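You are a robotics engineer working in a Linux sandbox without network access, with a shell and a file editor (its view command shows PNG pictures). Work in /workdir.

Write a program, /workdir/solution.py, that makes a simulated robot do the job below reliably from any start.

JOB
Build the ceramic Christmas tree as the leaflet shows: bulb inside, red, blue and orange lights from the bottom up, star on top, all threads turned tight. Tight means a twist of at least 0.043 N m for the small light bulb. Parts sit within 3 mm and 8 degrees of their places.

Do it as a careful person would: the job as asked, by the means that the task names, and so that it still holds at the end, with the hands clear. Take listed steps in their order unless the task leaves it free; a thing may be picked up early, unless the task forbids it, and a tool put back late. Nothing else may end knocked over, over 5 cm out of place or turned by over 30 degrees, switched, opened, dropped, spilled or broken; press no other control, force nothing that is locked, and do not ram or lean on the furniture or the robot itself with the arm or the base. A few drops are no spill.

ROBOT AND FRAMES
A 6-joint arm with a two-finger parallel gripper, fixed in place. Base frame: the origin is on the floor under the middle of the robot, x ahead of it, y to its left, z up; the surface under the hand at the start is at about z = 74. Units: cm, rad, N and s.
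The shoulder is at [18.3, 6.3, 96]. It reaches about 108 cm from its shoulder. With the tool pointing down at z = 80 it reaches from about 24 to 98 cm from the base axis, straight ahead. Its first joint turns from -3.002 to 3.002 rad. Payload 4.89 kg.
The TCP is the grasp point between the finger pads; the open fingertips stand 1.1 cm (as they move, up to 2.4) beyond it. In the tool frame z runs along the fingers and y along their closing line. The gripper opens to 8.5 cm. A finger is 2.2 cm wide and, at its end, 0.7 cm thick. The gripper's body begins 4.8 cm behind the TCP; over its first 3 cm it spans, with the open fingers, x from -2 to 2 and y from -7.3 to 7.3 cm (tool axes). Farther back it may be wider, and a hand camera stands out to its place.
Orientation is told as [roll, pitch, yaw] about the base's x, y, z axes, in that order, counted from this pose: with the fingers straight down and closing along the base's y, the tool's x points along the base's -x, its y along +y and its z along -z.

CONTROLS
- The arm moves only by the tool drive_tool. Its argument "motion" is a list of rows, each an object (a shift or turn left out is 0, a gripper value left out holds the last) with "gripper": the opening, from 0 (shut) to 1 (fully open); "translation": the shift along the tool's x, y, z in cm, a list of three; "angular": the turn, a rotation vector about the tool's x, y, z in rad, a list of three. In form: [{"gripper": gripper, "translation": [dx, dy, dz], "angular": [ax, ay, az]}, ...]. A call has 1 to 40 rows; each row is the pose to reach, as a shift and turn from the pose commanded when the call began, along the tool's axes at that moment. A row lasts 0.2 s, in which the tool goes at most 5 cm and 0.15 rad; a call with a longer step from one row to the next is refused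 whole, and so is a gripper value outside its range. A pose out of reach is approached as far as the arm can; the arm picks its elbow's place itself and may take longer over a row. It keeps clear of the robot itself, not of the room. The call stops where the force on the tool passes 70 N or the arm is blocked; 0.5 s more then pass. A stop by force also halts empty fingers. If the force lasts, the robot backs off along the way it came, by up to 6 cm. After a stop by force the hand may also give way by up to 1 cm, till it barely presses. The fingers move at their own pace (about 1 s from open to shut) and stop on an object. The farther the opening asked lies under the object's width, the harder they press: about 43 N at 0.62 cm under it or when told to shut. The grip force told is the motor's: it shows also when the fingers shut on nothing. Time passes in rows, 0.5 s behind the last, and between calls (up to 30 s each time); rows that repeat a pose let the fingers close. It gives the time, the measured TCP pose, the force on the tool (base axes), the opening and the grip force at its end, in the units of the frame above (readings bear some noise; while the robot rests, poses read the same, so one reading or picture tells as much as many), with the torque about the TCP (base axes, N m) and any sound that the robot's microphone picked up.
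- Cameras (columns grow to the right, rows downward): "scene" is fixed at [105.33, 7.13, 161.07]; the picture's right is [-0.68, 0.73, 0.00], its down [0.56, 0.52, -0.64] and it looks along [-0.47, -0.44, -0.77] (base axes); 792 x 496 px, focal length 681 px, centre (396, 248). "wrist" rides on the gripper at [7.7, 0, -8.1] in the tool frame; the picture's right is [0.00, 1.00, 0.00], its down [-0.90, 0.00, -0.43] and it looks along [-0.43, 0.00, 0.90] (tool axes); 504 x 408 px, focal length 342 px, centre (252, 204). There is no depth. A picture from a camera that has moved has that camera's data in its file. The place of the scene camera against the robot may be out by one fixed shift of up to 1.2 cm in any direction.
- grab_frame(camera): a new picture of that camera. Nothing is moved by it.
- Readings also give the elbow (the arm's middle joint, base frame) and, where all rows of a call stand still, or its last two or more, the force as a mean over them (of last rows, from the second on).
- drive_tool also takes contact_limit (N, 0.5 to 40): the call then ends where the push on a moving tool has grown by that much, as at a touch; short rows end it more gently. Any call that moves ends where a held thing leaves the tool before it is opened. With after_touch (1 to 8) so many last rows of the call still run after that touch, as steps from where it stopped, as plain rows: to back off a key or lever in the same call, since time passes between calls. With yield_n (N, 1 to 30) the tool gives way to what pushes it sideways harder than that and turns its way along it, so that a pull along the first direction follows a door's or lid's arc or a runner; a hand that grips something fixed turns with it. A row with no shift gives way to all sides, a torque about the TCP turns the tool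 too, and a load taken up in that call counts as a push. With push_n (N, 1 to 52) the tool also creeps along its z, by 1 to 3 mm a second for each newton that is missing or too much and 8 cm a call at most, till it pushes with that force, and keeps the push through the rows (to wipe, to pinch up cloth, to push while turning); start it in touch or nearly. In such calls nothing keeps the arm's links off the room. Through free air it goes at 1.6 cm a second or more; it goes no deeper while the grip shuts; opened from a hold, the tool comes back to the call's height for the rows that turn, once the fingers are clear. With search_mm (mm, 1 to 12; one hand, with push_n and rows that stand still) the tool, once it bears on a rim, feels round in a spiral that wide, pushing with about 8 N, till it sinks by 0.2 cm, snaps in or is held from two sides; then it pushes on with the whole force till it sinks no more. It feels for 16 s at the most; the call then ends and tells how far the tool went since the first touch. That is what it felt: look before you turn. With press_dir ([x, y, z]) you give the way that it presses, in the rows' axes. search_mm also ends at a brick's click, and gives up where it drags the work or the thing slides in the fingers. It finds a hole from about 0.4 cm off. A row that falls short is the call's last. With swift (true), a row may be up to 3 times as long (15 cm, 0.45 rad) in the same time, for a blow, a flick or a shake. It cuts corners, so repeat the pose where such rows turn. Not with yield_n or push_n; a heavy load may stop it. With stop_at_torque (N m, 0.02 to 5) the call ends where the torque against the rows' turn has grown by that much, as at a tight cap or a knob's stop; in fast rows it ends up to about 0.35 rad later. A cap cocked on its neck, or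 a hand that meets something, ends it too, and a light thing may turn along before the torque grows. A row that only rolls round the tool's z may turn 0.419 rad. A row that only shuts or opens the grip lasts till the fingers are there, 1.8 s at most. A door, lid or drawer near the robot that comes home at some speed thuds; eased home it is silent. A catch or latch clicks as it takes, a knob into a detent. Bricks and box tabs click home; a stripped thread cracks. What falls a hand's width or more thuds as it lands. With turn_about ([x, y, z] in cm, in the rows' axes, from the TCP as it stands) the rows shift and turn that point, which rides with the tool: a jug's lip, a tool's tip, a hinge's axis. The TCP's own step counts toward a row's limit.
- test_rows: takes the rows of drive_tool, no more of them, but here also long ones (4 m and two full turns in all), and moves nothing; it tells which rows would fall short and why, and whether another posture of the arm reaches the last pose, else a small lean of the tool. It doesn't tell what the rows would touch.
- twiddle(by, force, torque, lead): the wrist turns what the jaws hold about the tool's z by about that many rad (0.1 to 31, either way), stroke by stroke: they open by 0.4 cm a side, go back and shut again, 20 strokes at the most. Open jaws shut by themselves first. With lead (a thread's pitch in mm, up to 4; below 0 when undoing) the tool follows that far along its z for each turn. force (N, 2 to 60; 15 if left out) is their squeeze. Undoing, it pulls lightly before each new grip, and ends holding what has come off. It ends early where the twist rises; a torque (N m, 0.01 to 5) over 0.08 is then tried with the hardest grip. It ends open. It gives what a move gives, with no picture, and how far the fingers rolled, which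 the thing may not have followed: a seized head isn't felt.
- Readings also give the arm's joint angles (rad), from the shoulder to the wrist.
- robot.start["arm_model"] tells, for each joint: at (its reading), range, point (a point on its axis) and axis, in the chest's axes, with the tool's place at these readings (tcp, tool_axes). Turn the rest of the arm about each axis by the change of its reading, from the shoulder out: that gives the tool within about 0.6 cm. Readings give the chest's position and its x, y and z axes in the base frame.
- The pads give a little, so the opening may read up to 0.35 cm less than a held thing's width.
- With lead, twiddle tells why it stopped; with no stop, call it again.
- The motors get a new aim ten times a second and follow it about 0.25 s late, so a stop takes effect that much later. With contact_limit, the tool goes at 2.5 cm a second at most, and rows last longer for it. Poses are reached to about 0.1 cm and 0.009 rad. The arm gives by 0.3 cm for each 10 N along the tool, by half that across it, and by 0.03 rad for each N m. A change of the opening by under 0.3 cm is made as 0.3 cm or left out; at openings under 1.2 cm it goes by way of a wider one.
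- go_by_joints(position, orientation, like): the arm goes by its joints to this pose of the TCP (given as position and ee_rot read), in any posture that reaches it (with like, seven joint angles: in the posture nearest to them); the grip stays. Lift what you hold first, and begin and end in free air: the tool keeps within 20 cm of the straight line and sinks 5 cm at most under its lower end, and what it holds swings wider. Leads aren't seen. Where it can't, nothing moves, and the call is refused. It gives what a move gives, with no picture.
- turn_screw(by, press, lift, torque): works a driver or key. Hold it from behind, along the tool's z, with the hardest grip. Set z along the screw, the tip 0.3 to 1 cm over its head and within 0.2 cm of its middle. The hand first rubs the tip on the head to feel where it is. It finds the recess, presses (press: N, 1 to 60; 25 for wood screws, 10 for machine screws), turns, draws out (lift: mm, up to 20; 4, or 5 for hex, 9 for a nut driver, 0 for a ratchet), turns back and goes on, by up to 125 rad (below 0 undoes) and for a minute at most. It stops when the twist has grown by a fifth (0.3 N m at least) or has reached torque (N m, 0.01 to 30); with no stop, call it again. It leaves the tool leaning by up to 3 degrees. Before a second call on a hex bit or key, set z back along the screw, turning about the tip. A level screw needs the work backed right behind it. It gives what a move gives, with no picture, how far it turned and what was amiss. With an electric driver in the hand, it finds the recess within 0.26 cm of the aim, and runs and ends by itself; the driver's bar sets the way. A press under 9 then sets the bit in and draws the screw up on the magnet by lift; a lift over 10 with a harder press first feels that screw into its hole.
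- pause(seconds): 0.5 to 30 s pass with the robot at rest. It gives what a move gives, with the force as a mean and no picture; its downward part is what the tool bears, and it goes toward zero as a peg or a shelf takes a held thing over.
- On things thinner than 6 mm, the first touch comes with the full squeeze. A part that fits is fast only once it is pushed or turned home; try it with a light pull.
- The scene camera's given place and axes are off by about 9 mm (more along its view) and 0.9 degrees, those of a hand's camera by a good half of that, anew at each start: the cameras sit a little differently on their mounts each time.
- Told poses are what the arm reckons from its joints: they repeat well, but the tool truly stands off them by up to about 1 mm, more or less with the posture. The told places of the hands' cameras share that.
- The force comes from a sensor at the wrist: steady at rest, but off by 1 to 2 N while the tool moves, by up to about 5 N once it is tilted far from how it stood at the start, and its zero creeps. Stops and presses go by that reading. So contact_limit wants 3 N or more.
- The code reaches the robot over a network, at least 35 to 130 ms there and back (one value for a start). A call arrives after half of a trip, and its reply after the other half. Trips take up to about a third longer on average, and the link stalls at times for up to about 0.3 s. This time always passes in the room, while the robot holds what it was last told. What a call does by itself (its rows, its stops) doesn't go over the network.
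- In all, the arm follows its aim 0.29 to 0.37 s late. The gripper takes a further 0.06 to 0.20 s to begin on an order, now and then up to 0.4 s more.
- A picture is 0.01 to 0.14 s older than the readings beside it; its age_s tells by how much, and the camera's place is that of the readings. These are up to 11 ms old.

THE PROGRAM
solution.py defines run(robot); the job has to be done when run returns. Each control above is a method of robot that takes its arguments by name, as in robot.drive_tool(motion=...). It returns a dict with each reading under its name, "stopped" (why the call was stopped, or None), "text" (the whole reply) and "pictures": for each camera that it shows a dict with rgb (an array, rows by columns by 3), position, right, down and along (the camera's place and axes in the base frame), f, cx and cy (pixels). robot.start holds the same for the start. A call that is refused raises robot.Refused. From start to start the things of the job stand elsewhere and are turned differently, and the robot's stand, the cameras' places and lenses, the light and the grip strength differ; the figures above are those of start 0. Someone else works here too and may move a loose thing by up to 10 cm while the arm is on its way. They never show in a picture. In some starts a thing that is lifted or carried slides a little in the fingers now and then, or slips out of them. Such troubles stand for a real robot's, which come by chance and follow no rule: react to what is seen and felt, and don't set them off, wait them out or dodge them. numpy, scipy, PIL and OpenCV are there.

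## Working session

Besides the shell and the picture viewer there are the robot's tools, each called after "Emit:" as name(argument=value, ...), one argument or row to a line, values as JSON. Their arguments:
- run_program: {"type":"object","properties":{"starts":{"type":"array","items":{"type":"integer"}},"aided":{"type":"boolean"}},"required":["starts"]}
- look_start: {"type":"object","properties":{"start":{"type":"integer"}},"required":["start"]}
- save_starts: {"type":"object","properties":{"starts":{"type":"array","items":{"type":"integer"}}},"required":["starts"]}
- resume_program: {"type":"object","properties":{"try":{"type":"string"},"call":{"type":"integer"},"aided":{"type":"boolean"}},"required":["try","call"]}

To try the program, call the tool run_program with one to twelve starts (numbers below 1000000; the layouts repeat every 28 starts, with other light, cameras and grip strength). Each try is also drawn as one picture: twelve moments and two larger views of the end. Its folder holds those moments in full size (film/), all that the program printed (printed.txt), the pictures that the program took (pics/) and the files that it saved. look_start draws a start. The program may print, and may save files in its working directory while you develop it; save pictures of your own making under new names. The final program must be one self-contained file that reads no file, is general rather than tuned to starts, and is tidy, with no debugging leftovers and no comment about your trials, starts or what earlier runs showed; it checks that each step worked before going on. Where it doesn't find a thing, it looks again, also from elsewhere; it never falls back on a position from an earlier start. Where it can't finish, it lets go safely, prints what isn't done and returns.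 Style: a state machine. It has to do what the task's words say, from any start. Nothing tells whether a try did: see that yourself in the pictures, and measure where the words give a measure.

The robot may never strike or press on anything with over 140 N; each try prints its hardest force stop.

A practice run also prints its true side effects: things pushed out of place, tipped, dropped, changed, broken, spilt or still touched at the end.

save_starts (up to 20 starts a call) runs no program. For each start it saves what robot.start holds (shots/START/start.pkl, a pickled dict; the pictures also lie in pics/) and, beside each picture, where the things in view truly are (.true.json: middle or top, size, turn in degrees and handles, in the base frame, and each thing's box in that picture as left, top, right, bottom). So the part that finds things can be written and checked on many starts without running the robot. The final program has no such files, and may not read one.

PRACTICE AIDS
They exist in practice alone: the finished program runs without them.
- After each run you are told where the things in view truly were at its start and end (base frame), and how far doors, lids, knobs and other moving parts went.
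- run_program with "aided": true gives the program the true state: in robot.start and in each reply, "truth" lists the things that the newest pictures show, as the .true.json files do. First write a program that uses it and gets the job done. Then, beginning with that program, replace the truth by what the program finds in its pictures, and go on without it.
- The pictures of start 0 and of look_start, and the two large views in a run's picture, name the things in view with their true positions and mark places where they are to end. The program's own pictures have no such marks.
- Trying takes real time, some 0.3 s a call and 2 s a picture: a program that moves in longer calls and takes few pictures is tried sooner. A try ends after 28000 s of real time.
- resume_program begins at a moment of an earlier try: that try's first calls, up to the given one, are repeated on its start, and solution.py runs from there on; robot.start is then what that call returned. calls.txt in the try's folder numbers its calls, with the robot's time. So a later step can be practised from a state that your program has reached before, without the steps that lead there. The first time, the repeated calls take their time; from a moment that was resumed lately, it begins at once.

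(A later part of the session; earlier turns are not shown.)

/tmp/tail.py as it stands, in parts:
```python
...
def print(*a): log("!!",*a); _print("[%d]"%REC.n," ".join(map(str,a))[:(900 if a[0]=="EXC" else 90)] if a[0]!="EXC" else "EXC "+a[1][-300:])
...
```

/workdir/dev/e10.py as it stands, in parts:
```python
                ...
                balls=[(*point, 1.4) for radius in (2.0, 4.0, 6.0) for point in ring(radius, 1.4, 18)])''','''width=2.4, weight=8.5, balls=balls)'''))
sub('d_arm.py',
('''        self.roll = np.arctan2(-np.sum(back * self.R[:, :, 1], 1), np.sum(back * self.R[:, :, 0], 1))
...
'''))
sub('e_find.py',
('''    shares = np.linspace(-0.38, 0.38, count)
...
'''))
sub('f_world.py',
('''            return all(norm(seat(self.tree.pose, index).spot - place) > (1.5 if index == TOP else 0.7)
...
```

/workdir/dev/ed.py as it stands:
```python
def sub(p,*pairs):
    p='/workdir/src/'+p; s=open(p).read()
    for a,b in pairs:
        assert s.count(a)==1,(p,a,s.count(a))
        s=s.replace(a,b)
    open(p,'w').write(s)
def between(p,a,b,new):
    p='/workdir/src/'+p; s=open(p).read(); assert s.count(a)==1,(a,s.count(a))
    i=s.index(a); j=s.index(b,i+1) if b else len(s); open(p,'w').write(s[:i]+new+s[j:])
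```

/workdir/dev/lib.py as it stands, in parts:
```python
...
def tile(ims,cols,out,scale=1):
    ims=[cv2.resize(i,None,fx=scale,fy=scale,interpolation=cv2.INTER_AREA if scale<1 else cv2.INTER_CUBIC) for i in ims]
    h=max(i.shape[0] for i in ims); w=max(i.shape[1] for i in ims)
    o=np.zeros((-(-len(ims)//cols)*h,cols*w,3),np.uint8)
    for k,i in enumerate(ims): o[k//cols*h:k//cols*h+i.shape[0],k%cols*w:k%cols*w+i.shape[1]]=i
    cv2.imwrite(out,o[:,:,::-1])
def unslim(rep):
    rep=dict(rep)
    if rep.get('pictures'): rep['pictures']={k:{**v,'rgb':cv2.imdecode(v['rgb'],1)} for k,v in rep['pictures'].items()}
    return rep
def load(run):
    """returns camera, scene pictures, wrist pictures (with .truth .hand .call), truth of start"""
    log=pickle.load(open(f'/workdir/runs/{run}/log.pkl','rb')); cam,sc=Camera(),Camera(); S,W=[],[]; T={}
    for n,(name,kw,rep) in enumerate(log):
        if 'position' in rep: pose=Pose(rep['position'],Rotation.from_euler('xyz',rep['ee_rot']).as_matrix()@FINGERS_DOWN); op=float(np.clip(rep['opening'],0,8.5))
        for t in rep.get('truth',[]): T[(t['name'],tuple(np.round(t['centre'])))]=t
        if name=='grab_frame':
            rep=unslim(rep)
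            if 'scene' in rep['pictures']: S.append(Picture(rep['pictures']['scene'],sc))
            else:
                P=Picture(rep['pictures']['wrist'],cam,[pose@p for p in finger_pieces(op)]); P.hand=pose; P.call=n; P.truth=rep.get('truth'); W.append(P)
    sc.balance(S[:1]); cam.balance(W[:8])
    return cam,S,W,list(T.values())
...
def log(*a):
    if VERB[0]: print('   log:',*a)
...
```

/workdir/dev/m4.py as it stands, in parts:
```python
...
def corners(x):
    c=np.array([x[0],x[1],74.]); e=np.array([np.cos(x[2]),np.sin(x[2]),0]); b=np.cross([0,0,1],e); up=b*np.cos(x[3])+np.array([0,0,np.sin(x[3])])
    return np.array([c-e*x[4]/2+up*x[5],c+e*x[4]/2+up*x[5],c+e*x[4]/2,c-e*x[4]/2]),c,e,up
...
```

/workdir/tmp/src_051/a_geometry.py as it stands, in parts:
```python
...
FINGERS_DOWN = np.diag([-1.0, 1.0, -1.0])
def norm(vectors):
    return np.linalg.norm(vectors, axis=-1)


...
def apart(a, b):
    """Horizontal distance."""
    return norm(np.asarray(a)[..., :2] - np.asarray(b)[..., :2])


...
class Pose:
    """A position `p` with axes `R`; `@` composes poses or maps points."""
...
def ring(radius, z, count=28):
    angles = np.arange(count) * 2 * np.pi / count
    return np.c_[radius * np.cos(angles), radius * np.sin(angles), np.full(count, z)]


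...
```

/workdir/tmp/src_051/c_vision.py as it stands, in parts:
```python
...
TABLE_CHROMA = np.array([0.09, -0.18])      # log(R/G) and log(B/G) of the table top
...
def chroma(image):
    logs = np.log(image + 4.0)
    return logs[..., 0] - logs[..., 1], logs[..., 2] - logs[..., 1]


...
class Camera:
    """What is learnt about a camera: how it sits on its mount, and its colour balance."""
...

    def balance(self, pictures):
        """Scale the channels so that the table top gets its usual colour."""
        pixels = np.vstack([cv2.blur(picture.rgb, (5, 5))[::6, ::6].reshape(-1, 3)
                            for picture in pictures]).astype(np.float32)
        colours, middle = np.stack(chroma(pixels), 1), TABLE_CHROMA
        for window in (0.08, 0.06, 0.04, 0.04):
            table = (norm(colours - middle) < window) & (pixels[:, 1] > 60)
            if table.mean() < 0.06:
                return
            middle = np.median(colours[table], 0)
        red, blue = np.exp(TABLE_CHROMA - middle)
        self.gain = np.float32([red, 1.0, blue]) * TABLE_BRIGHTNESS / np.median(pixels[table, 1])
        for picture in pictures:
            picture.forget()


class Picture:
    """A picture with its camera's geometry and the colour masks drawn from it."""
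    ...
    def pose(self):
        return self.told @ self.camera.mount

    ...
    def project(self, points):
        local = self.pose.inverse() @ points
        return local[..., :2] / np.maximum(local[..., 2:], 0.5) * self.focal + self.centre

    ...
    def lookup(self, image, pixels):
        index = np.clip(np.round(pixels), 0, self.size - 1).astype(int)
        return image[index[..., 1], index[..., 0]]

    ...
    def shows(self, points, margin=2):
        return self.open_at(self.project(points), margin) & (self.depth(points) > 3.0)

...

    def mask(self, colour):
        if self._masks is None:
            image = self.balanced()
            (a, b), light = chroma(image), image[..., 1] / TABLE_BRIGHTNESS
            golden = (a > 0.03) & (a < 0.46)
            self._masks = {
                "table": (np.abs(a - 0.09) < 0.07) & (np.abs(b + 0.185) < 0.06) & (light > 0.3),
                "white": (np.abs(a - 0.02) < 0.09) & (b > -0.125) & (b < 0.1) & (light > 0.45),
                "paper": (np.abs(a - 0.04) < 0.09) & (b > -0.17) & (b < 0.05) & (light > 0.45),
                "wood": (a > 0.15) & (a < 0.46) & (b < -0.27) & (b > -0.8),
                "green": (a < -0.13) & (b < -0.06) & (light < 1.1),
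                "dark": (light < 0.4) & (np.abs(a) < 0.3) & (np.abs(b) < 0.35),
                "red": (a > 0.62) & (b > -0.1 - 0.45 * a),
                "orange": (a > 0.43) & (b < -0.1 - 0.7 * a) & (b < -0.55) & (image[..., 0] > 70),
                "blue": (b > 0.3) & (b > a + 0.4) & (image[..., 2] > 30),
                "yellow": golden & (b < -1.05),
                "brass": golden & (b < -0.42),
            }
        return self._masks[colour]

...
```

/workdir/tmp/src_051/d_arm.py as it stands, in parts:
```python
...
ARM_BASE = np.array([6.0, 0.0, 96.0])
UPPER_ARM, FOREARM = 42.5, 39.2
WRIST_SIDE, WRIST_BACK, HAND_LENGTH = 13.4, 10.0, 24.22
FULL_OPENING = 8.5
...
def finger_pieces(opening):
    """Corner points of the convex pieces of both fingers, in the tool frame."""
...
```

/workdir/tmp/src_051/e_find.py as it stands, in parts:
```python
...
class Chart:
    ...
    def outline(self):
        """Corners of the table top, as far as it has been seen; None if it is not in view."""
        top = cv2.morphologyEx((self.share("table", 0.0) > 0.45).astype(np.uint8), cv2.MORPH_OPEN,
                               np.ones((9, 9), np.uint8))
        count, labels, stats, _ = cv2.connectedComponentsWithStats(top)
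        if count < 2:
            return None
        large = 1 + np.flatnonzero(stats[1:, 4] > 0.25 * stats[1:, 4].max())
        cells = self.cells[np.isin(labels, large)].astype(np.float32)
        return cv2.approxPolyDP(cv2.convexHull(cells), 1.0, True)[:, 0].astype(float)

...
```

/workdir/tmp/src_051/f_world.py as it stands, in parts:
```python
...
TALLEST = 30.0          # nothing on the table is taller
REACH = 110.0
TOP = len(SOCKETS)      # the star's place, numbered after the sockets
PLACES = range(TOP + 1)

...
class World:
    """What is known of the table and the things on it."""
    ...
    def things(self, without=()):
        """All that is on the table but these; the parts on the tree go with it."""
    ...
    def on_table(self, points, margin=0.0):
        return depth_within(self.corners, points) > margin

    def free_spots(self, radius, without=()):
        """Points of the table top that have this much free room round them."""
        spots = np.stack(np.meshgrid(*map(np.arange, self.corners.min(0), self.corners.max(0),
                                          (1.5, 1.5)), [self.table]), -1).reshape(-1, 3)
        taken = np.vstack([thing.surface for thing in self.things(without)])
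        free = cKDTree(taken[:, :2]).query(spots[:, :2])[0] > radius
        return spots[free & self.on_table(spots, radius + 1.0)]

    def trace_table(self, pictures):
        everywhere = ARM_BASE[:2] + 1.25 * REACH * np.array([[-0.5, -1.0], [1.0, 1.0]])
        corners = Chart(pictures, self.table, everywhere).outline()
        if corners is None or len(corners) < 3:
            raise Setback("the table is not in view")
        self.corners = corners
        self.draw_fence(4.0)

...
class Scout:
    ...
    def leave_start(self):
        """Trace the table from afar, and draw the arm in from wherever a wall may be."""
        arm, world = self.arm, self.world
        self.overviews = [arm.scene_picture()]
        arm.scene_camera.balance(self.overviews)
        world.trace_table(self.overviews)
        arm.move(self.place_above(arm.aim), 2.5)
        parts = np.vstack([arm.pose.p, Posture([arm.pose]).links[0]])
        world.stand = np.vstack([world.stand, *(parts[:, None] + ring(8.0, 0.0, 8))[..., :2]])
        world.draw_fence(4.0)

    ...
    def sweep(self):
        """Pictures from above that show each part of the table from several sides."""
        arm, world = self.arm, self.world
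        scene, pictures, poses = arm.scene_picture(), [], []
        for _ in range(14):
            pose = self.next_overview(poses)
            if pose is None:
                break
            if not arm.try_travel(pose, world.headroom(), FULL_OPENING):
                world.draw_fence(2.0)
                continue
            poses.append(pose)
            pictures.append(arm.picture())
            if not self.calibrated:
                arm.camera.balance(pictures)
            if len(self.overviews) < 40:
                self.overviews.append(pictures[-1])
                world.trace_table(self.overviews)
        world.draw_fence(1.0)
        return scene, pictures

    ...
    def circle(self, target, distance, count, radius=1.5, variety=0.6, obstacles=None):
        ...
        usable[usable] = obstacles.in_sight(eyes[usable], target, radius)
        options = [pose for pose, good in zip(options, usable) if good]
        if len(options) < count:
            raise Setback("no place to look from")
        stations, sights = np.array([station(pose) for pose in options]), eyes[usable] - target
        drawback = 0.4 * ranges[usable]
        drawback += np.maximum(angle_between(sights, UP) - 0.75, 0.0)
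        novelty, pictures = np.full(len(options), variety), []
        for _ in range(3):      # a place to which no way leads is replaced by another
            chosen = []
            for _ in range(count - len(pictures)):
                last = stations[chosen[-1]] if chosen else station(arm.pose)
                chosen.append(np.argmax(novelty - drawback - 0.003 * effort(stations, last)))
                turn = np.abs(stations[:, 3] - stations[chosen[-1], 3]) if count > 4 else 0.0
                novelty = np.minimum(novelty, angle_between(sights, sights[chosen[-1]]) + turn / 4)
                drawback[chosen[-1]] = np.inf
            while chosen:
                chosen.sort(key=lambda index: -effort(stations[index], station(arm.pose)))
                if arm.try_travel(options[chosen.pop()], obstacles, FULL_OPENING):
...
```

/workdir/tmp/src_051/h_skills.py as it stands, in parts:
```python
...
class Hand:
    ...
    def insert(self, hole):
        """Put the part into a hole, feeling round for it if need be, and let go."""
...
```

Emit:
save_starts(
  starts=[1059,1060,1061,1062,1063,1064,1065,1066,1067,1068,1069,1070,1071,1072,1073,1074,1075,1076,1077,1078],
)

```text
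shots/1059: start.pkl, pics/000_scene.true.json, pics/000_wrist.true.json
shots/1060: start.pkl, pics/000_scene.true.json, pics/000_wrist.true.json
shots/1061: start.pkl, pics/000_scene.true.json, pics/000_wrist.true.json
shots/1062: start.pkl, pics/000_scene.true.json, pics/000_wrist.true.json
shots/1063: start.pkl, pics/000_scene.true.json, pics/000_wrist.true.json
shots/1064: start.pkl, pics/000_scene.true.json, pics/000_wrist.true.json
shots/1065: start.pkl, pics/000_scene.true.json, pics/000_wrist.true.json
shots/1066: start.pkl, pics/000_scene.true.json, pics/000_wrist.true.json
shots/1067: start.pkl, pics/000_scene.true.json, pics/000_wrist.true.json
shots/1068: start.pkl, pics/000_scene.true.json, pics/000_wrist.true.json
shots/1069: start.pkl, pics/000_scene.true.json, pics/000_wrist.true.json
shots/1070: start.pkl, pics/000_scene.true.json, pics/000_wrist.true.json
shots/1071: start.pkl, pics/000_scene.true.json, pics/000_wrist.true.json
shots/1072: start.pkl, pics/000_scene.true.json, pics/000_wrist.true.json
shots/1073: start.pkl, pics/000_scene.true.json, pics/000_wrist.true.json
shots/1074: start.pkl, pics/000_scene.true.json, pics/000_wrist.true.json
shots/1075: start.pkl, pics/000_scene.true.json, pics/000_wrist.true.json
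shots/1076: start.pkl, pics/000_scene.true.json, pics/000_wrist.true.json
shots/1077: start.pkl, pics/000_scene.true.json, pics/000_wrist.true.json
shots/1078: start.pkl, pics/000_scene.true.json, pics/000_wrist.true.json
```

Emit:
save_starts(
  starts=[1079,1080,1081,1082,1083,1084,1085,1086,1087,1088,1089,1090,1091,1092,1093,1094,1095,1096,1097,1098],
)

```text
shots/1079: start.pkl, pics/000_scene.true.json, pics/000_wrist.true.json
shots/1080: start.pkl, pics/000_scene.true.json, pics/000_wrist.true.json
shots/1081: start.pkl, pics/000_scene.true.json, pics/000_wrist.true.json
shots/1082: start.pkl, pics/000_scene.true.json, pics/000_wrist.true.json
shots/1083: start.pkl, pics/000_scene.true.json, pics/000_wrist.true.json
shots/1084: start.pkl, pics/000_scene.true.json, pics/000_wrist.true.json
shots/1085: start.pkl, pics/000_scene.true.json, pics/000_wrist.true.json
shots/1086: start.pkl, pics/000_scene.true.json, pics/000_wrist.true.json
shots/1087: start.pkl, pics/000_scene.true.json, pics/000_wrist.true.json
shots/1088: start.pkl, pics/000_scene.true.json, pics/000_wrist.true.json
shots/1089: start.pkl, pics/000_scene.true.json, pics/000_wrist.true.json
shots/1090: start.pkl, pics/000_scene.true.json, pics/000_wrist.true.json
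shots/1091: start.pkl, pics/000_scene.true.json, pics/000_wrist.true.json
shots/1092: start.pkl, pics/000_scene.true.json, pics/000_wrist.true.json
shots/1093: start.pkl, pics/000_scene.true.json, pics/000_wrist.true.json
shots/1094: start.pkl, pics/000_scene.true.json, pics/000_wrist.true.json
shots/1095: start.pkl, pics/000_scene.true.json, pics/000_wrist.true.json
shots/1096: start.pkl, pics/000_scene.true.json, pics/000_wrist.true.json
shots/1097: start.pkl, pics/000_scene.true.json, pics/000_wrist.true.json
shots/1098: start.pkl, pics/000_scene.true.json, pics/000_wrist.true.json
```

Emit:
save_starts(
  starts=[1099,1100,1101,1102,1103,1104,1105,1106,1107,1108,1109,1110,1111,1112,1113,1114,1115,1116,1117,1118],
)

```text
shots/1099: start.pkl, pics/000_scene.true.json, pics/000_wrist.true.json
shots/1100: start.pkl, pics/000_scene.true.json, pics/000_wrist.true.json
shots/1101: start.pkl, pics/000_scene.true.json, pics/000_wrist.true.json
shots/1102: start.pkl, pics/000_scene.true.json, pics/000_wrist.true.json
shots/1103: start.pkl, pics/000_scene.true.json, pics/000_wrist.true.json
shots/1104: start.pkl, pics/000_scene.true.json, pics/000_wrist.true.json
shots/1105: start.pkl, pics/000_scene.true.json, pics/000_wrist.true.json
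shots/1106: start.pkl, pics/000_scene.true.json, pics/000_wrist.true.json
shots/1107: start.pkl, pics/000_scene.true.json, pics/000_wrist.true.json
shots/1108: start.pkl, pics/000_scene.true.json, pics/000_wrist.true.json
shots/1109: start.pkl, pics/000_scene.true.json, pics/000_wrist.true.json
shots/1110: start.pkl, pics/000_scene.true.json, pics/000_wrist.true.json
shots/1111: start.pkl, pics/000_scene.true.json, pics/000_wrist.true.json
shots/1112: start.pkl, pics/000_scene.true.json, pics/000_wrist.true.json
shots/1113: start.pkl, pics/000_scene.true.json, pics/000_wrist.true.json
shots/1114: start.pkl, pics/000_scene.true.json, pics/000_wrist.true.json
shots/1115: start.pkl, pics/000_scene.true.json, pics/000_wrist.true.json
shots/1116: start.pkl, pics/000_scene.true.json, pics/000_wrist.true.json
shots/1117: start.pkl, pics/000_scene.true.json, pics/000_wrist.true.json
shots/1118: start.pkl, pics/000_scene.true.json, pics/000_wrist.true.json
```

Emit:
save_starts(
  starts=[1119,1120,1121,1122,1123,1124,1125,1126,1127,1128,1129,1130,1131,1132,1133,1134,1135,1136,1137,1138],
)

```text
shots/1119: start.pkl, pics/000_scene.true.json, pics/000_wrist.true.json
shots/1120: start.pkl, pics/000_scene.true.json, pics/000_wrist.true.json
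shots/1121: start.pkl, pics/000_scene.true.json, pics/000_wrist.true.json
shots/1122: start.pkl, pics/000_scene.true.json, pics/000_wrist.true.json
shots/1123: start.pkl, pics/000_scene.true.json, pics/000_wrist.true.json
shots/1124: start.pkl, pics/000_scene.true.json, pics/000_wrist.true.json
shots/1125: start.pkl, pics/000_scene.true.json, pics/000_wrist.true.json
shots/1126: start.pkl, pics/000_scene.true.json, pics/000_wrist.true.json
shots/1127: start.pkl, pics/000_scene.true.json, pics/000_wrist.true.json
shots/1128: start.pkl, pics/000_scene.true.json, pics/000_wrist.true.json
shots/1129: start.pkl, pics/000_scene.true.json, pics/000_wrist.true.json
shots/1130: start.pkl, pics/000_scene.true.json, pics/000_wrist.true.json
shots/1131: start.pkl, pics/000_scene.true.json, pics/000_wrist.true.json
shots/1132: start.pkl, pics/000_scene.true.json, pics/000_wrist.true.json
shots/1133: start.pkl, pics/000_scene.true.json, pics/000_wrist.true.json
shots/1134: start.pkl, pics/000_scene.true.json, pics/000_wrist.true.json
shots/1135: start.pkl, pics/000_scene.true.json, pics/000_wrist.true.json
shots/1136: start.pkl, pics/000_scene.true.json, pics/000_wrist.true.json
shots/1137: start.pkl, pics/000_scene.true.json, pics/000_wrist.true.json
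shots/1138: start.pkl, pics/000_scene.true.json, pics/000_wrist.true.json
```

Emit:
save_starts(
  starts=[1139,1140,1141,1142,1143,1144,1145,1146,1147,1148,1149,1150,1151,1152,1153,1154,1155,1156,1157,1158],
)

```text
shots/1139: start.pkl, pics/000_scene.true.json, pics/000_wrist.true.json
shots/1140: start.pkl, pics/000_scene.true.json, pics/000_wrist.true.json
shots/1141: start.pkl, pics/000_scene.true.json, pics/000_wrist.true.json
shots/1142: start.pkl, pics/000_scene.true.json, pics/000_wrist.true.json
shots/1143: start.pkl, pics/000_scene.true.json, pics/000_wrist.true.json
shots/1144: start.pkl, pics/000_scene.true.json, pics/000_wrist.true.json
shots/1145: start.pkl, pics/000_scene.true.json, pics/000_wrist.true.json
shots/1146: start.pkl, pics/000_scene.true.json, pics/000_wrist.true.json
shots/1147: start.pkl, pics/000_scene.true.json, pics/000_wrist.true.json
shots/1148: start.pkl, pics/000_scene.true.json, pics/000_wrist.true.json
shots/1149: start.pkl, pics/000_scene.true.json, pics/000_wrist.true.json
shots/1150: start.pkl, pics/000_scene.true.json, pics/000_wrist.true.json
shots/1151: start.pkl, pics/000_scene.true.json, pics/000_wrist.true.json
shots/1152: start.pkl, pics/000_scene.true.json, pics/000_wrist.true.json
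shots/1153: start.pkl, pics/000_scene.true.json, pics/000_wrist.true.json
shots/1154: start.pkl, pics/000_scene.true.json, pics/000_wrist.true.json
shots/1155: start.pkl, pics/000_scene.true.json, pics/000_wrist.true.json
shots/1156: start.pkl, pics/000_scene.true.json, pics/000_wrist.true.json
shots/1157: start.pkl, pics/000_scene.true.json, pics/000_wrist.true.json
shots/1158: start.pkl, pics/000_scene.true.json, pics/000_wrist.true.json
```

```bash
cd /workdir/dev; cat > casts.py <<'EOF'
from lib import *
out={}
for cam in ('scene','wrist'):
    rows=[]
    for d in glob.glob('/workdir/shots/*'):
        s=int(d.split('/')[-1]); im=cv2.imread(d+f'/pics/000_{cam}.png')[:,:,::-1]
        im=pickle.load(open(d+'/start.pkl','rb'))['pictures'][cam]['rgb']
        b=cv2.blur(im,(5,5)).astype(np.float32); a,bb=chroma(b); ok=(b[...,1]>50)&(b.max(2)<245)
        g=im[...,1].astype(np.float32); hp=g-cv2.GaussianBlur(g,(0,0),1.5)
        rows.append((s,np.median(a[ok]),np.median(bb[ok]),np.log(np.median(g)+1),np.log(np.median(np.abs(hp))+.05),np.log(np.percentile(np.abs(hp),99.5)),(im.max(2)>=254).mean()))
    R=np.array(sorted(rows)); D=R.copy()
    for L in range(28):
        m=R[:,0]%28==L; D[m,1:6]-=np.median(R[m,1:6],0)
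    print(cam,len(R),'sd',D[:,1:].std(0).round(3))
    for name,key in (('cast',norm(D[:,1:3])),('dark',-D[:,3]),('bright',D[:,3]),('noise',D[:,4]),('blur',-D[:,5]),('clip',D[:,6])):
        k=np.argsort(-key)[:7 if name=='cast' else 4]; print(' ',name,' '.join(f'{int(D[i,0])}:{key[i]:.2f}' + (str(D[i,1:3]) if name=='cast' else '') for i in k))
EOF
python casts.py
```

```text
scene 268 sd [0.03 0.04 0.09 0.3  0.26 0.  ]
  cast 1158:0.20[-0.11  0.17] 1121:0.17[-0.09  0.14] 315:0.16[-0.15  0.02] 1104:0.15[-0.08  0.13] 1061:0.15[-0.09  0.12] 115:0.13[-0.03  0.12] 1118:0.12[-0.05  0.12]
  dark 1112:0.25 1082:0.24 1147:0.21 1061:0.20
  bright 19:0.40 1065:0.21 1149:0.19 1148:0.19
  noise 1109:0.90 0:0.78 1115:0.75 1007:0.72
  blur 1085:0.79 1061:0.63 1045:0.57 1047:0.56
  clip 19:0.04 8:0.01 1039:0.01 159:0.01
wrist 268 sd [0.07 0.04 0.13 0.29 0.3  0.  ]
  cast 1150:0.29[-0.26  0.14] 1141:0.27[ 0.23 -0.14] 20:0.25[ 0.2  -0.15] 107:0.25[ 0.21 -0.13] 1034:0.25[ 0.2  -0.14] 1135:0.24[ 0.18 -0.16] 1131:0.24[ 0.19 -0.15]
  dark 131:0.36 107:0.34 176:0.29 1082:0.28
  bright 1053:0.34 1012:0.30 106:0.29 178:0.26
  noise 1120:0.76 1023:0.74 130:0.70 1099:0.70
  blur 15:0.69 176:0.68 1135:0.67 1124:0.65
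  clip 1135:0.03 1149:0.01 1044:0.01 146:0.00
```

```bash
cd /workdir/dev; cat > casts.py <<'EOF'
from lib import *
rows=[]
for d in glob.glob('/workdir/shots/*'):
    s=int(d.split('/')[-1]); P=pickle.load(open(d+'/start.pkl','rb'))['pictures']
    b=cv2.blur(P['scene']['rgb'],(5,5)).astype(np.float32); h,w=b.shape[:2]
    c=b[int(.3*h):int(.8*h):3,int(.25*w):int(.6*w):3].reshape(-1,3); c=c[c[:,1]>60]; ch=np.stack(chroma(c),1)
    T=cKDTree(ch); n=T.query_ball_point(ch[::10],0.03,return_length=True); m=ch[::10][n.argmax()]; sel=norm(ch-m)<0.04
    W=P['wrist']['rgb'].astype(np.float32); f=np.vstack([W[345:375,45:75].reshape(-1,3),W[345:375,430:460].reshape(-1,3)]).mean(0)
    rows.append((s,*(np.median(ch[sel],0)-TABLE_CHROMA),sel.mean(),np.median(c[sel,1]),np.log(f[0]/f[1]),np.log(f[2]/f[1]),f[1]))
R=np.array(rows); print('mean',R.mean(0),'sd',R.std(0)); print('min',R.min(0),'max',R.max(0))
print(R[np.argsort(-norm(R[:,1:3]))[:8]]); print(R[np.argsort(-norm(R[:,5:7]-np.median(R[:,5:7],0)))[:8]]); print(R[np.argsort(R[:,3])[:4]])
ims=[pickle.load(open(f'/workdir/shots/{int(s)}/start.pkl','rb'))['pictures']['scene']['rgb'] for s in R[np.argsort(-norm(R[:,1:3]))[:4],0]]
ims+=[cv2.resize(pickle.load(open(f'/workdir/shots/{int(s)}/start.pkl','rb'))['pictures']['wrist']['rgb'],None,fx=1.2,fy=1.2) for s in R[np.argsort(-norm(R[:,5:7]-np.median(R[:,5:7],0)))[:4],0]]
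tile(ims,4,'/tmp/a.png',0.45)
EOF
python casts.py
```

```text
mean [684.38  -0.01   0.01   0.59 149.54   0.03  -0.06  36.7 ] sd [479.54   0.03   0.02   0.07  13.11   0.05   0.04  10.98]
min [  0.    -0.14  -0.06   0.31 111.    -0.29  -0.22  10.29] max [1158.      0.06    0.16    0.77  209.      0.2     0.13   67.8 ]
[[1149.     -0.07    0.16    0.42  144.      0.01   -0.03   48.04]
 [ 315.     -0.14    0.08    0.67  148.     -0.01   -0.04   41.49]
 [1140.     -0.05    0.15    0.38  126.      0.02    0.     43.1 ]
 [1121.     -0.08    0.06    0.53  128.      0.2    -0.2    34.82]
 [1035.     -0.08    0.03    0.58  149.     -0.02   -0.02   60.45]
 [1061.     -0.07    0.05    0.58  114.      0.03   -0.04   62.46]
 [1085.     -0.07    0.04    0.58  151.      0.02   -0.05   20.63]
 [1150.     -0.05    0.06    0.57  156.     -0.29    0.13   51.88]]
[[1150.     -0.05    0.06    0.57  156.     -0.29    0.13   51.88]
 [1121.     -0.08    0.06    0.53  128.      0.2    -0.2    34.82]
 [1018.     -0.01    0.      0.55  160.      0.17   -0.18   28.45]
 [1024.     -0.01    0.02    0.64  146.      0.11   -0.22   37.51]
 [1103.     -0.01    0.02    0.54  139.     -0.06   -0.2    41.69]
 [ 106.     -0.02    0.04    0.69  160.      0.17   -0.15   30.1 ]
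 [1086.      0.01    0.01    0.66  135.     -0.07    0.06   51.56]
 [1091.     -0.     -0.      0.61  167.      0.14   -0.15   38.25]]
[[1114.     -0.01    0.01    0.31  140.      0.01   -0.04   31.51]
 [1158.     -0.05    0.05    0.33  147.      0.05   -0.05   30.37]
 [1153.     -0.02    0.01    0.36  162.      0.06   -0.08   63.7 ]
 [  18.     -0.01    0.03    0.37  174.      0.13   -0.12   26.73]]
```

View /tmp/a.png

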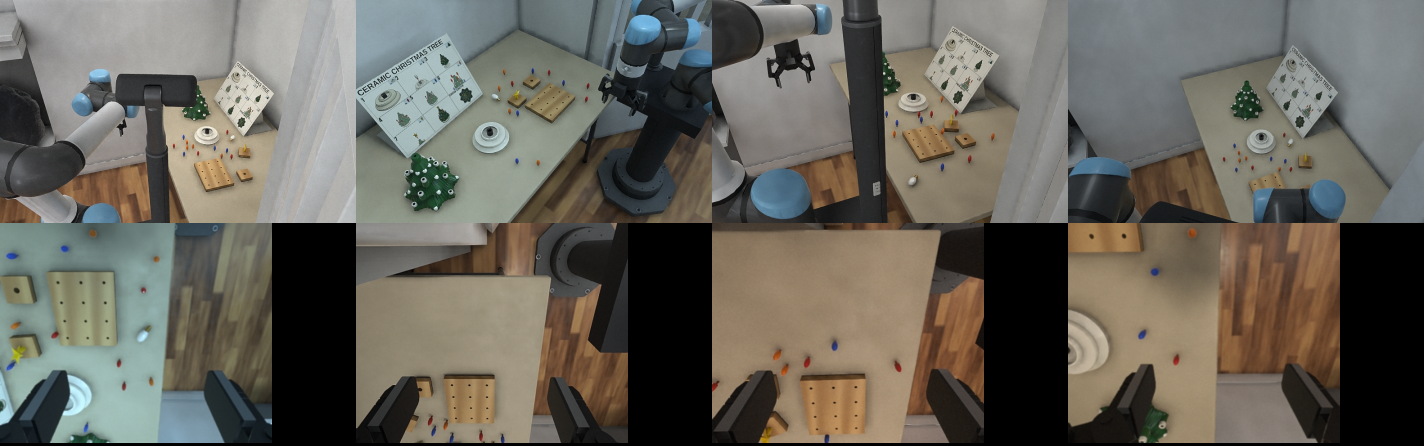

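```bash
cd /workdir/dev; cat > bal.py <<'EOF'
from lib import *
def mode(colours,r=0.04):
    T=cKDTree(colours); n=T.query_ball_point(colours,r,return_length=True); m=colours[n.argmax()]
    near=norm(colours-m)<r
    far=norm(colours-m)>2*r
    return np.median(colours[near],0),n.max(),(n[far].max() if far.any() else 0)
def truth(d,P):
    pic=Picture(P,Camera()); T=json.load(open(d+'/pics/000_scene.true.json')); T=T if isinstance(T,list) else T['things']
    pts=np.vstack([np.r_[t['centre'][:2],0]+ring(3.0,74.0,8) for t in T if 'peg light'in t['name'] and 'holder' not in t['name']])
    g=cv2.medianBlur(P['rgb'],21).astype(np.float32)
    return mode(np.stack(chroma(pic.lookup(g,pic.project(pts))),1))[0]
def lightvote(rgb,ta,tb):
    ground=cv2.medianBlur(rgb,21).astype(np.float32); ga,gb=chroma(ground); a,b=chroma(cv2.blur(rgb,(3,3)).astype(np.float32))
    da,db=a-ga,b-gb
    spots=((da>ta)|((db>tb)&(da<0)))&(ground[...,1]>60)&(np.hypot(ga-.09,gb+.18)<0.45)
    return mode(np.c_[ga[spots],gb[spots]]) if spots.sum() else (np.zeros(2),0,0)
if __name__=='__main__':
  S=[]
  for d in sorted(glob.glob('/workdir/shots/*')):
    P=pickle.load(open(d+'/start.pkl','rb'))['pictures']['scene']; S.append((int(d.split('/')[-1]),P['rgb'],truth(d,P)))
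  print('true range',np.min([t for *_,t in S],0),np.max([t for *_,t in S],0))
  for ta,tb in ((0.4,0.4),(0.5,0.5),(0.6,0.6),(0.6,9),(0.7,0.5)):
    R=[]
    for s,rgb,t in S:
        m,n,n2=lightvote(rgb,ta,tb); R.append((s,norm(m-t),n,n2))
    R=np.array(R); bad=R[R[:,1]>0.03]; ok=R[R[:,1]<=0.03]; k=np.argsort(ok[:,2]/(ok[:,3]+1))[:4]
    print(ta,tb,'bad',len(bad),bad[:6].tolist(),'closest',ok[k][:,[0,2,3]].tolist())
EOF
python bal.py
```

```text
Traceback (most recent call last):
  File "/workdir/dev/bal.py", line 20, in <module>
    P=pickle.load(open(d+'/start.pkl','rb'))['pictures']['scene']; S.append((int(d.split('/')[-1]),P['rgb'],truth(d,P)))
                                                                                                            ~~~~~^^^^^
  File "/workdir/dev/bal.py", line 9, in truth
    pts=np.vstack([np.r_[t['centre'][:2],0]+ring(3.0,74.0,8) for t in T if 'peg light'in t['name'] and 'holder' not in t['name']])
ValueError: need at least one array to concatenate
```

```bash
cd /workdir/dev; cat > /tmp/q.py <<'EOF'
import sys; sys.path.insert(0,'/workdir/dev')
from lib import *
R=[]
for d in sorted(glob.glob('/workdir/shots/*')):
    T=json.load(open(d+'/pics/000_scene.true.json')); T=T if isinstance(T,list) else T['things']
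    P=pickle.load(open(d+'/start.pkl','rb'))['pictures']['scene']
    R.append((sum('peg light' in t['name'] and 'holder' not in t['name'] for t in T),int(d.split('/')[-1]),P))
R.sort(key=lambda r:r[:2]); print([r[:2] for r in R[:16]])
tile([r[2]['rgb'] for r in R[:8]],4,'/tmp/a.png',0.5)
pos=np.array([r[2]['position'] for r in R]); 
print('cams behind robot (x<20):',(pos[:,0]<20).sum(),'of',len(pos))
hit=np.array([np.array(r[2]['position'])+np.array(r[2]['along'])*(74-r[2]['position'][2])/r[2]['along'][2] for r in R]); print(hit.min(0),hit.max(0))
EOF
python /tmp/q.py
```

```text
[(0, 1158), (6, 1066), (9, 6), (10, 143), (10, 1016), (11, 11), (11, 125), (11, 136), (11, 146), (11, 159), (11, 166), (11, 1002), (11, 1012), (11, 1024), (11, 1096), (11, 1124)]
cams behind robot (x<20): 47 of 268
[ 35.29 -76.08  74.  ] [89.74  7.41 74.  ]
```

View /tmp/a.png

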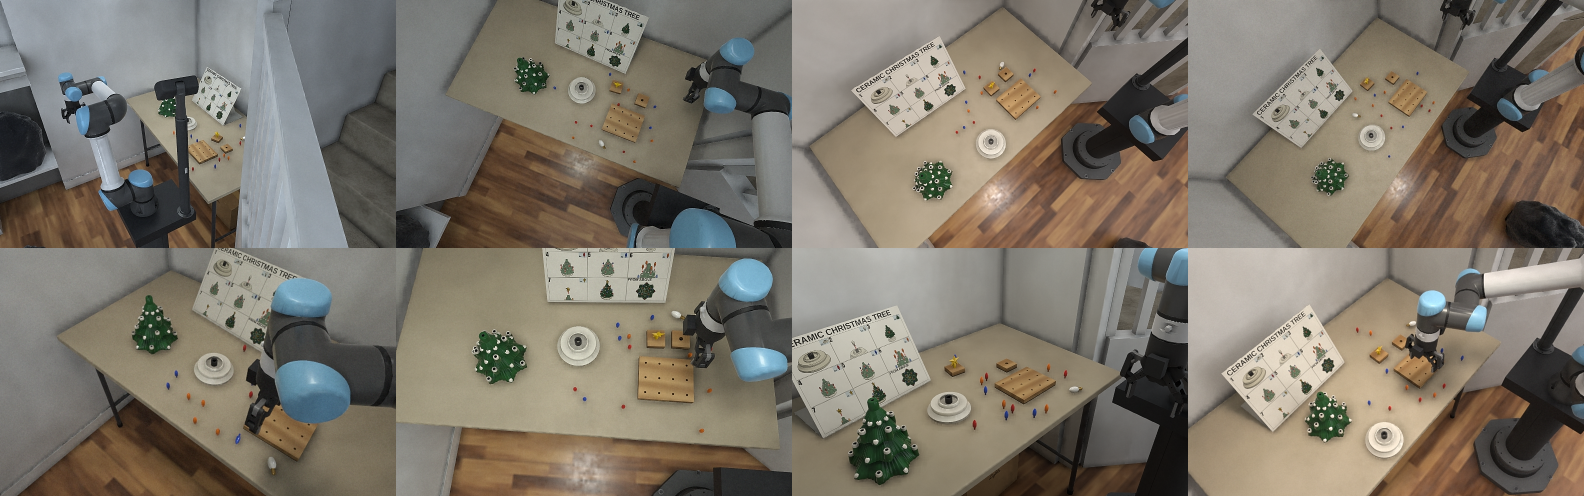

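```bash
cd /workdir/dev; sed -i "s#T=json.load(open(d+'/pics/000_scene.true.json'))#T=json.load(open('/workdir/shots/%d/pics/000_scene.true.json'%(int(d.split('/')[-1])%28)))#" bal.py; python bal.py
```

```text
true range [-0.05 -0.24] [ 0.15 -0.1 ]
0.4 0.4 bad 1 [[1093.0, 0.035129860043525696, 698.0, 354.0]] closest [[1084.0, 606.0, 331.0], [8.0, 314.0, 131.0], [173.0, 804.0, 267.0], [1016.0, 407.0, 124.0]]
0.5 0.5 bad 1 [[1093.0, 0.030353635549545288, 500.0, 311.0]] closest [[1084.0, 492.0, 236.0], [8.0, 226.0, 95.0], [1016.0, 277.0, 102.0], [1097.0, 563.0, 165.0]]
0.6 0.6 bad 0 [] closest [[1093.0, 374.0, 209.0], [8.0, 155.0, 73.0], [1016.0, 162.0, 75.0], [1084.0, 391.0, 171.0]]
0.6 9 bad 1 [[1084.0, 0.045202866196632385, 244.0, 98.0]] closest [[114.0, 23.0, 13.0], [176.0, 76.0, 42.0], [1128.0, 86.0, 46.0], [1072.0, 114.0, 53.0]]
0.7 0.5 bad 2 [[1038.0, 0.03375290706753731, 368.0, 35.0], [1093.0, 0.037468016147613525, 374.0, 139.0]] closest [[1016.0, 165.0, 102.0], [8.0, 160.0, 79.0], [1084.0, 404.0, 161.0], [1065.0, 432.0, 148.0]]
```

```bash
cd /workdir/dev; sed -n 88,103p ../src/c_vision.py; python - <<'EOF'
from ed import *
between('c_vision.py','    def balance(self, pictures):','        red, blue = np.exp(TABLE_CHROMA - middle)',
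'''    def balance(self, pictures, samples):
        """Scale the channels so that the table, which most samples show, gets its usual colour."""
        if len(samples) < 10:
            return
        guesses = np.stack(chroma(samples), 1)
        middle = guesses[cKDTree(guesses).query_ball_point(guesses, 0.04, return_length=True).argmax()]
        pixels = np.vstack([cv2.blur(picture.rgb, (5, 5))[::6, ::6].reshape(-1, 3)
                            for picture in pictures] + [samples]).astype(np.float32)
        colours = np.stack(chroma(pixels), 1)
        for window in (0.06, 0.04, 0.04):
            table = (norm(colours - middle) < window) & (pixels[:, 1] > 60)
            middle = np.median(colours[table], 0)
''')
sub('c_vision.py',
("""        guesses = np.stack(chroma(samples), 1)
        middle = guesses[cKDTree(guesses).query_ball_point(guesses, 0.04, return_length=True).argmax()]
""","""        guesses = np.stack(chroma(samples), 1)
        crowds = cKDTree(guesses).query_ball_point(guesses, 0.04, return_length=True)
        middle = guesses[np.argmax(crowds)]
"""),
("""        if len(samples) < 10:
            return
""","""        samples = samples[samples[:, 1] > 60]
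        if len(samples) < 10:
            return
"""),
("""    def mask(self, colour):
""","""    def colours_at(self, points):
        return self.lookup(cv2.blur(self.rgb, (5, 5)), self.project(points[self.shows(points)]))

    def colours_round_lights(self):
        \"\"\"The colours of the ground round small red, orange and blue spots, whatever the cast.\"\"\"
        ground = cv2.medianBlur(self.rgb, 21)
        a, b = np.subtract(chroma(cv2.blur(self.rgb, (3, 3))), chroma(ground))
        pale = norm(np.dstack(chroma(ground)) - TABLE_CHROMA) < 0.45
        return ground[pale & ((a > 0.6) | ((b > 0.6) & (a < 0.0)))]

    def mask(self, colour):
"""))
sub('f_world.py',
("        arm.scene_camera.balance(self.overviews)\n","        arm.scene_camera.balance(self.overviews, self.overviews[0].colours_round_lights())\n"),
("""                arm.camera.balance(pictures)
""","""                spots = world.spots(4.0)
                arm.camera.balance(pictures, np.vstack([seen.colours_at(spots) for seen in pictures]))
"""),
("""    def free_spots(self, radius, without=()):
        \"\"\"Points of the table top that have this much free room round them.\"\"\"
        spots = np.stack(np.meshgrid(*map(np.arange, self.corners.min(0), self.corners.max(0),
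                                          (1.5, 1.5)), [self.table]), -1).reshape(-1, 3)
        taken = np.vstack([thing.surface for thing in self.things(without)])
        free = cKDTree(taken[:, :2]).query(spots[:, :2])[0] > radius
        return spots[free & self.on_table(spots, radius + 1.0)]
""","""    def spots(self, margin):
        \"\"\"Points all over the table top, this far from its edges at least.\"\"\"
        spots = np.stack(np.meshgrid(*map(np.arange, self.corners.min(0), self.corners.max(0),
                                          (1.5, 1.5)), [self.table]), -1).reshape(-1, 3)
        return spots[self.on_table(spots, margin)]

    def free_spots(self, radius, without=()):
        \"\"\"Points of the table top that have this much free room round them.\"\"\"
        spots = self.spots(radius + 1.0)
        taken = np.vstack([thing.surface for thing in self.things(without)])
        return spots[cKDTree(taken[:, :2]).query(spots[:, :2])[0] > radius]
"""))
sub('f_world.py',("""                spots = world.spots(4.0)
                arm.camera.balance(pictures, np.vstack([seen.colours_at(spots) for seen in pictures]))
""","""                samples = [picture.colours_at(world.spots(4.0)) for picture in pictures]
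                arm.camera.balance(pictures, np.vstack(samples))
"""))
EOF
```

```text
    def lookup(self, image, pixels):
        index = np.clip(np.round(pixels), 0, self.size - 1).astype(int)
        return image[index[..., 1], index[..., 0]]

    def open_at(self, pixels, margin=2):
        """Which pixels lie in the picture and clear of the fingers."""
        inside = ((pixels >= margin) & (pixels < self.size - margin)).all(-1)
        return inside & ~self.lookup(self.hidden, pixels)

    def shows(self, points, margin=2):
        return self.open_at(self.project(points), margin) & (self.depth(points) > 3.0)

    def balanced(self):
        return cv2.GaussianBlur(self.rgb.astype(np.float32), (0, 0), 0.6) * self.camera.gain

    def mask(self, colour):
```

```bash
cd /workdir/dev; python - <<'EOF'
from ed import *
sub('c_vision.py',("        samples = samples[samples[:, 1] > 60]\n","        samples = samples[samples[:, 1] > 60][::len(samples) // 1000 + 1]\n"))
EOF
sed -i "s/    sc.balance(S\[:1\]); cam.balance(W\[:8\])/    pass/" lib.py
cat > bal2.py <<'EOF'
from lib import *
def poly_area(c): return cv2.contourArea(np.float32(c))
rows=[]
for d in sorted(glob.glob('/workdir/shots/*')):
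    s=int(d.split('/')[-1]); P=pickle.load(open(d+'/start.pkl','rb'))['pictures']['scene']; g=[]; A=[]
    for cast in ([1,1,1],[0.76,1,1.15],[1.2,1,0.82]):
        D=dict(P); D['rgb']=np.clip(P['rgb']*np.array(cast)*0.9,0,255).astype(np.uint8) if cast[0]!=1 else P['rgb']
        cam=Camera(); pic=Picture(D,cam); cam.balance([pic],pic.colours_round_lights()); w=World()
        try: w.trace_table([pic]); A.append(poly_area(w.corners))
        except Setback: A.append(0)
        G=cam.gain*cast; g.append(np.log(G[[0,2]]/G[1]))
    rows.append((s,norm(g[1]-g[0]),norm(g[2]-g[0]),*A))
R=np.array(rows)
print('worst cast err',R[np.argsort(-R[:,1:3].max(1))[:6]])
print('areas',np.percentile(R[:,3],[0,1,10,50,90,99,100])); print(R[np.argsort(R[:,3])[:4]]); print(R[np.argsort(-R[:,3:].max(1))[:6]])
EOF
time python bal2.py
```

```text
worst cast err [[ 1158.       0.04     0.04 13854.88  5957.5   5957.5 ]
 [ 1061.       0.01     0.01  7088.25  7095.12  7094.62]
 [ 1121.       0.01     0.01  7045.    6964.88  7038.5 ]
 [ 1066.       0.01     0.01  8649.5   8675.    8708.25]
 [  109.       0.01     0.01  7819.    7797.12  7839.5 ]
 [ 1052.       0.01     0.01  6798.12  6798.12  6820.75]]
areas [ 4228.12  4411.58  5440.3   7328.75  8331.2   8829.86 13854.88]
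[[1056.      0.01    0.01 4228.12 4209.12 4301.12]
 [1097.      0.01    0.01 4278.88 4271.38 4288.88]
 [ 163.      0.01    0.01 4346.   4347.38 4377.  ]
 [ 173.      0.01    0.01 4443.88 4439.88 4485.88]]
[[ 1158.       0.04     0.04 13854.88  5957.5   5957.5 ]
 [   27.       0.01     0.01  9035.    9035.    9101.88]
 [    6.       0.01     0.01  8873.75  8873.75  8940.88]
 [ 1109.       0.01     0.01  8808.25  8777.    8808.25]
 [ 1042.       0.01     0.01  8690.25  8690.25  8739.38]
 [ 1066.       0.01     0.01  8649.5   8675.    8708.25]]
real	1m44.159s
user	1m41.612s
sys	0m2.877s
```

```bash
cd /workdir/dev; cat > /tmp/q.py <<'EOF'
import sys; sys.path.insert(0,'/workdir/dev')
from lib import *
ims=[]
for s in (1158,1149):
    P=pickle.load(open(f'/workdir/shots/{s}/start.pkl','rb'))['pictures']['scene']
    cam=Camera(); pic=Picture(P,cam); sm=pic.colours_round_lights(); print(len(sm),np.median(np.stack(chroma(sm),1),0),P['position'],P['f']); cam.balance([pic],sm); print(cam.gain, TABLE_CHROMA-np.log(cam.gain[[0,2]]/cam.gain[1])); w=World(); w.trace_table([pic]); print(w.corners.round().tolist())
    im=pic.rgb.copy(); im[pic.mask('table')]=(im[pic.mask('table')]*[1,.5,1]); cv2.polylines(im,[pic.project(np.c_[w.corners,np.full(len(w.corners),74.)]).astype(np.int32)],True,(0,255,0)); ims.append(im)
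tile(ims,2,'/tmp/a.png')
EOF
python /tmp/q.py
```

```text
40 [ 0.04 -0.13] [-113.7    35.97  223.36] 681.4
[1.91 1.79 1.63] [ 0.02 -0.09]
[[115.0, -31.0], [113.0, -30.0], [-8.0, -32.0], [-69.0, -80.0], [-71.0, -84.0], [-71.0, -108.0], [-44.0, -146.0], [-4.0, -146.0], [116.0, -54.0]]
129 [ 0.08 -0.16] [-59.63  -7.16 187.54] 681.4
[0.9  0.88 0.87] [ 0.07 -0.16]
[[121.0, -96.0], [121.0, -77.0], [96.0, -44.0], [45.0, -34.0], [13.0, -34.0], [6.0, -56.0], [6.0, -61.0], [52.0, -100.0]]
```

View /tmp/a.png

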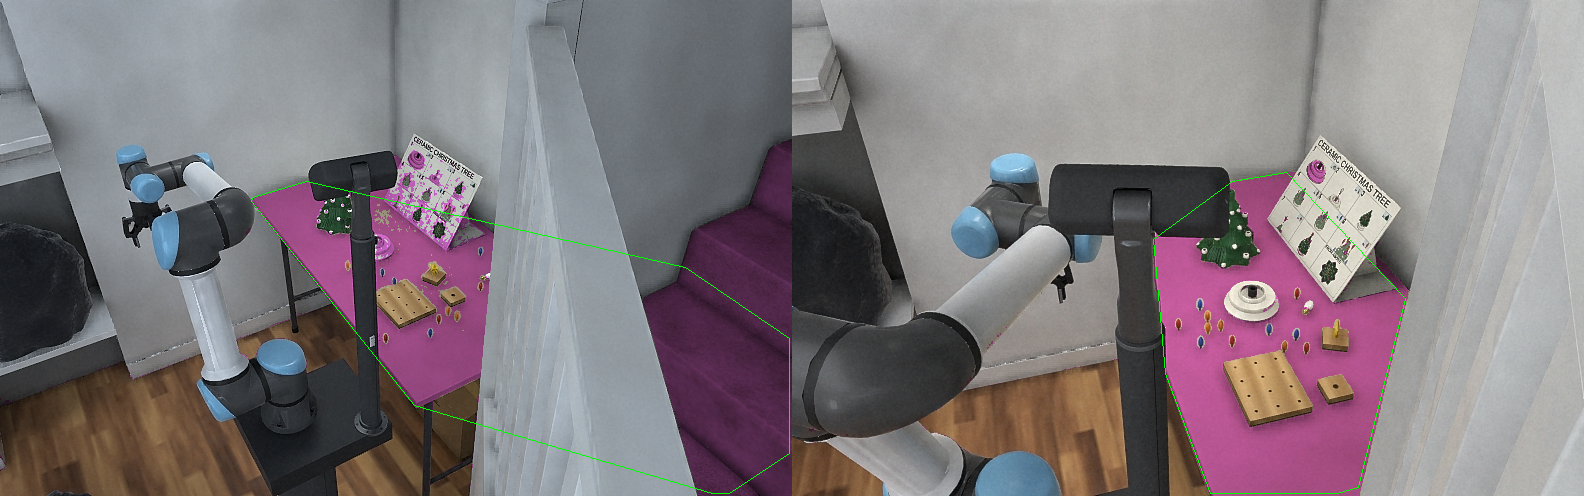

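```bash
cd /workdir/dev; python - <<'EOF'
from ed import *
sub('c_vision.py',
("""        middle = guesses[np.argmax(crowds)]
""","""        middle = guesses[np.argmax(crowds)]
        shade = 0.6 * np.median(samples[norm(guesses - middle) < 0.04, 1])
"""),
("""        for window in (0.06, 0.04, 0.04):
            table = (norm(colours - middle) < window) & (pixels[:, 1] > 60)
""","""        for _ in range(3):
            table = (norm(colours - middle) < 0.04) & (pixels[:, 1] > shade)
"""))
sub('e_find.py',
("""        count, labels, stats, _ = cv2.connectedComponentsWithStats(top)
        if count < 2:
            return None
        large = 1 + np.flatnonzero(stats[1:, 4] > 0.25 * stats[1:, 4].max())
""","""        labels = cv2.connectedComponents(top)[1]
        areas = np.bincount(labels[apart(self.cells, ARM_BASE) < REACH])[1:]
        if not areas.any():
            return None
        large = 1 + np.flatnonzero(areas > 0.25 * areas.max())
"""))
sub('f_world.py',("REACH = 110.0\n",""))
sub('d_arm.py',("UPPER_ARM, FOREARM = 42.5, 39.2\n","REACH = 110.0\nUPPER_ARM, FOREARM = 42.5, 39.2\n"))
EOF
python /tmp/q.py; python bal2.py
cat > bal3.py <<'EOF'
"""wrist balance on recorded first sweeps, with made-up casts"""
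from lib import *
import lib
for d in sorted(glob.glob('/workdir/runs/051*')+glob.glob('/workdir/runs/045*')):
    run=d.split('/')[-1]
    if '315' in run: continue
    log_=pickle.load(open(d+'/log.pkl','rb'))[:30]; out=[]
    for cast in ([1,1,1],[0.72,1,1.15],[1.2,1,0.82]):
        w=World(); cam=Camera(); W=[]; g=[]
        for name,kw,rep in log_:
            if 'position' in rep: pose=Pose(rep['position'],Rotation.from_euler('xyz',rep['ee_rot']).as_matrix()@FINGERS_DOWN)
            if name!='grab_frame' or len(W)>=5: continue
            rep=unslim(rep)
            if 'scene' in rep['pictures']:
                if w.corners is None: sc=Camera(); S=Picture(rep['pictures']['scene'],sc); sc.balance([S],S.colours_round_lights()); w.trace_table([S])
                continue
            D=dict(rep['pictures']['wrist']); D['rgb']=np.clip(D['rgb']*np.array(cast),0,255).astype(np.uint8)
            W.append(Picture(D,cam,[pose@p for p in finger_pieces(8.5)])); cam.balance(W,np.vstack([p.colours_at(w.spots(4.0)) for p in W])); w.trace_table([S]+W)
            G=cam.gain*cast; g.append(np.log(G[[0,2]]/G[1]))
        out.append(np.array(g))
    print(run[-3:],'%.3f'%max(norm(o-out[0][-1]).max() for o in out),end=' | ')
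EOF
python bal3.py
```

```text
40 [ 0.04 -0.13] [-113.7    35.97  223.36] 681.4
[1.05 1.   0.95] [ 0.04 -0.13]
[[115.0, -54.0], [114.0, -30.0], [-9.0, -32.0], [-9.0, -53.0], [43.0, -96.0], [47.0, -96.0], [95.0, -78.0]]
129 [ 0.08 -0.16] [-59.63  -7.16 187.54] 681.4
[0.89 0.88 0.86] [ 0.07 -0.16]
[[121.0, -96.0], [121.0, -77.0], [96.0, -44.0], [45.0, -34.0], [13.0, -34.0], [6.0, -56.0], [6.0, -61.0], [52.0, -100.0]]
worst cast err [[1061.      0.01    0.01 7088.25 7095.12 7094.62]
 [1121.      0.01    0.01 7045.   6964.88 7038.5 ]
 [1066.      0.01    0.01 8649.5  8675.   8708.25]
 [ 109.      0.01    0.01 7819.   7797.12 7839.5 ]
 [1052.      0.01    0.01 6798.12 6798.12 6820.75]
 [1019.      0.01    0.01 6968.75 6810.12 6999.25]]
areas [2870.62 4323.85 5392.36 7307.31 8327.04 8729.19 9035.  ]
[[1140.      0.01    0.01 2870.62 2852.25 2874.12]
 [1056.      0.01    0.01 4228.12 4209.12 4301.12]
 [1097.      0.01    0.01 4278.88 4271.38 4288.88]
 [ 163.      0.01    0.01 4346.   4347.38 4377.  ]]
[[  27.      0.01    0.01 9035.   9035.   9101.88]
 [   6.      0.01    0.01 8873.75 8873.75 8940.88]
 [1109.      0.01    0.01 8808.25 8777.   8808.25]
 [1042.      0.01    0.01 8690.25 8690.25 8739.38]
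 [1066.      0.01    0.01 8649.5  8675.   8708.25]
 [ 137.      0.01    0.01 8605.5  8605.5  8623.38]]
200 0.016 | 201 0.012 | 202 0.016 | 203 0.010 | 204 0.015 | 205 0.011 | 208 0.010 | 214 0.011 | 216 0.015 | 219 0.014 | 221 0.017 | 222 0.012 | 313 0.013 | 314 0.014 | 316 0.009 | 317 0.016 | 318 0.010 | 319 0.012 | 320 0.016 | 321 0.012 | 322 0.012 | 323 0.015 | 324 0.015 | 
```

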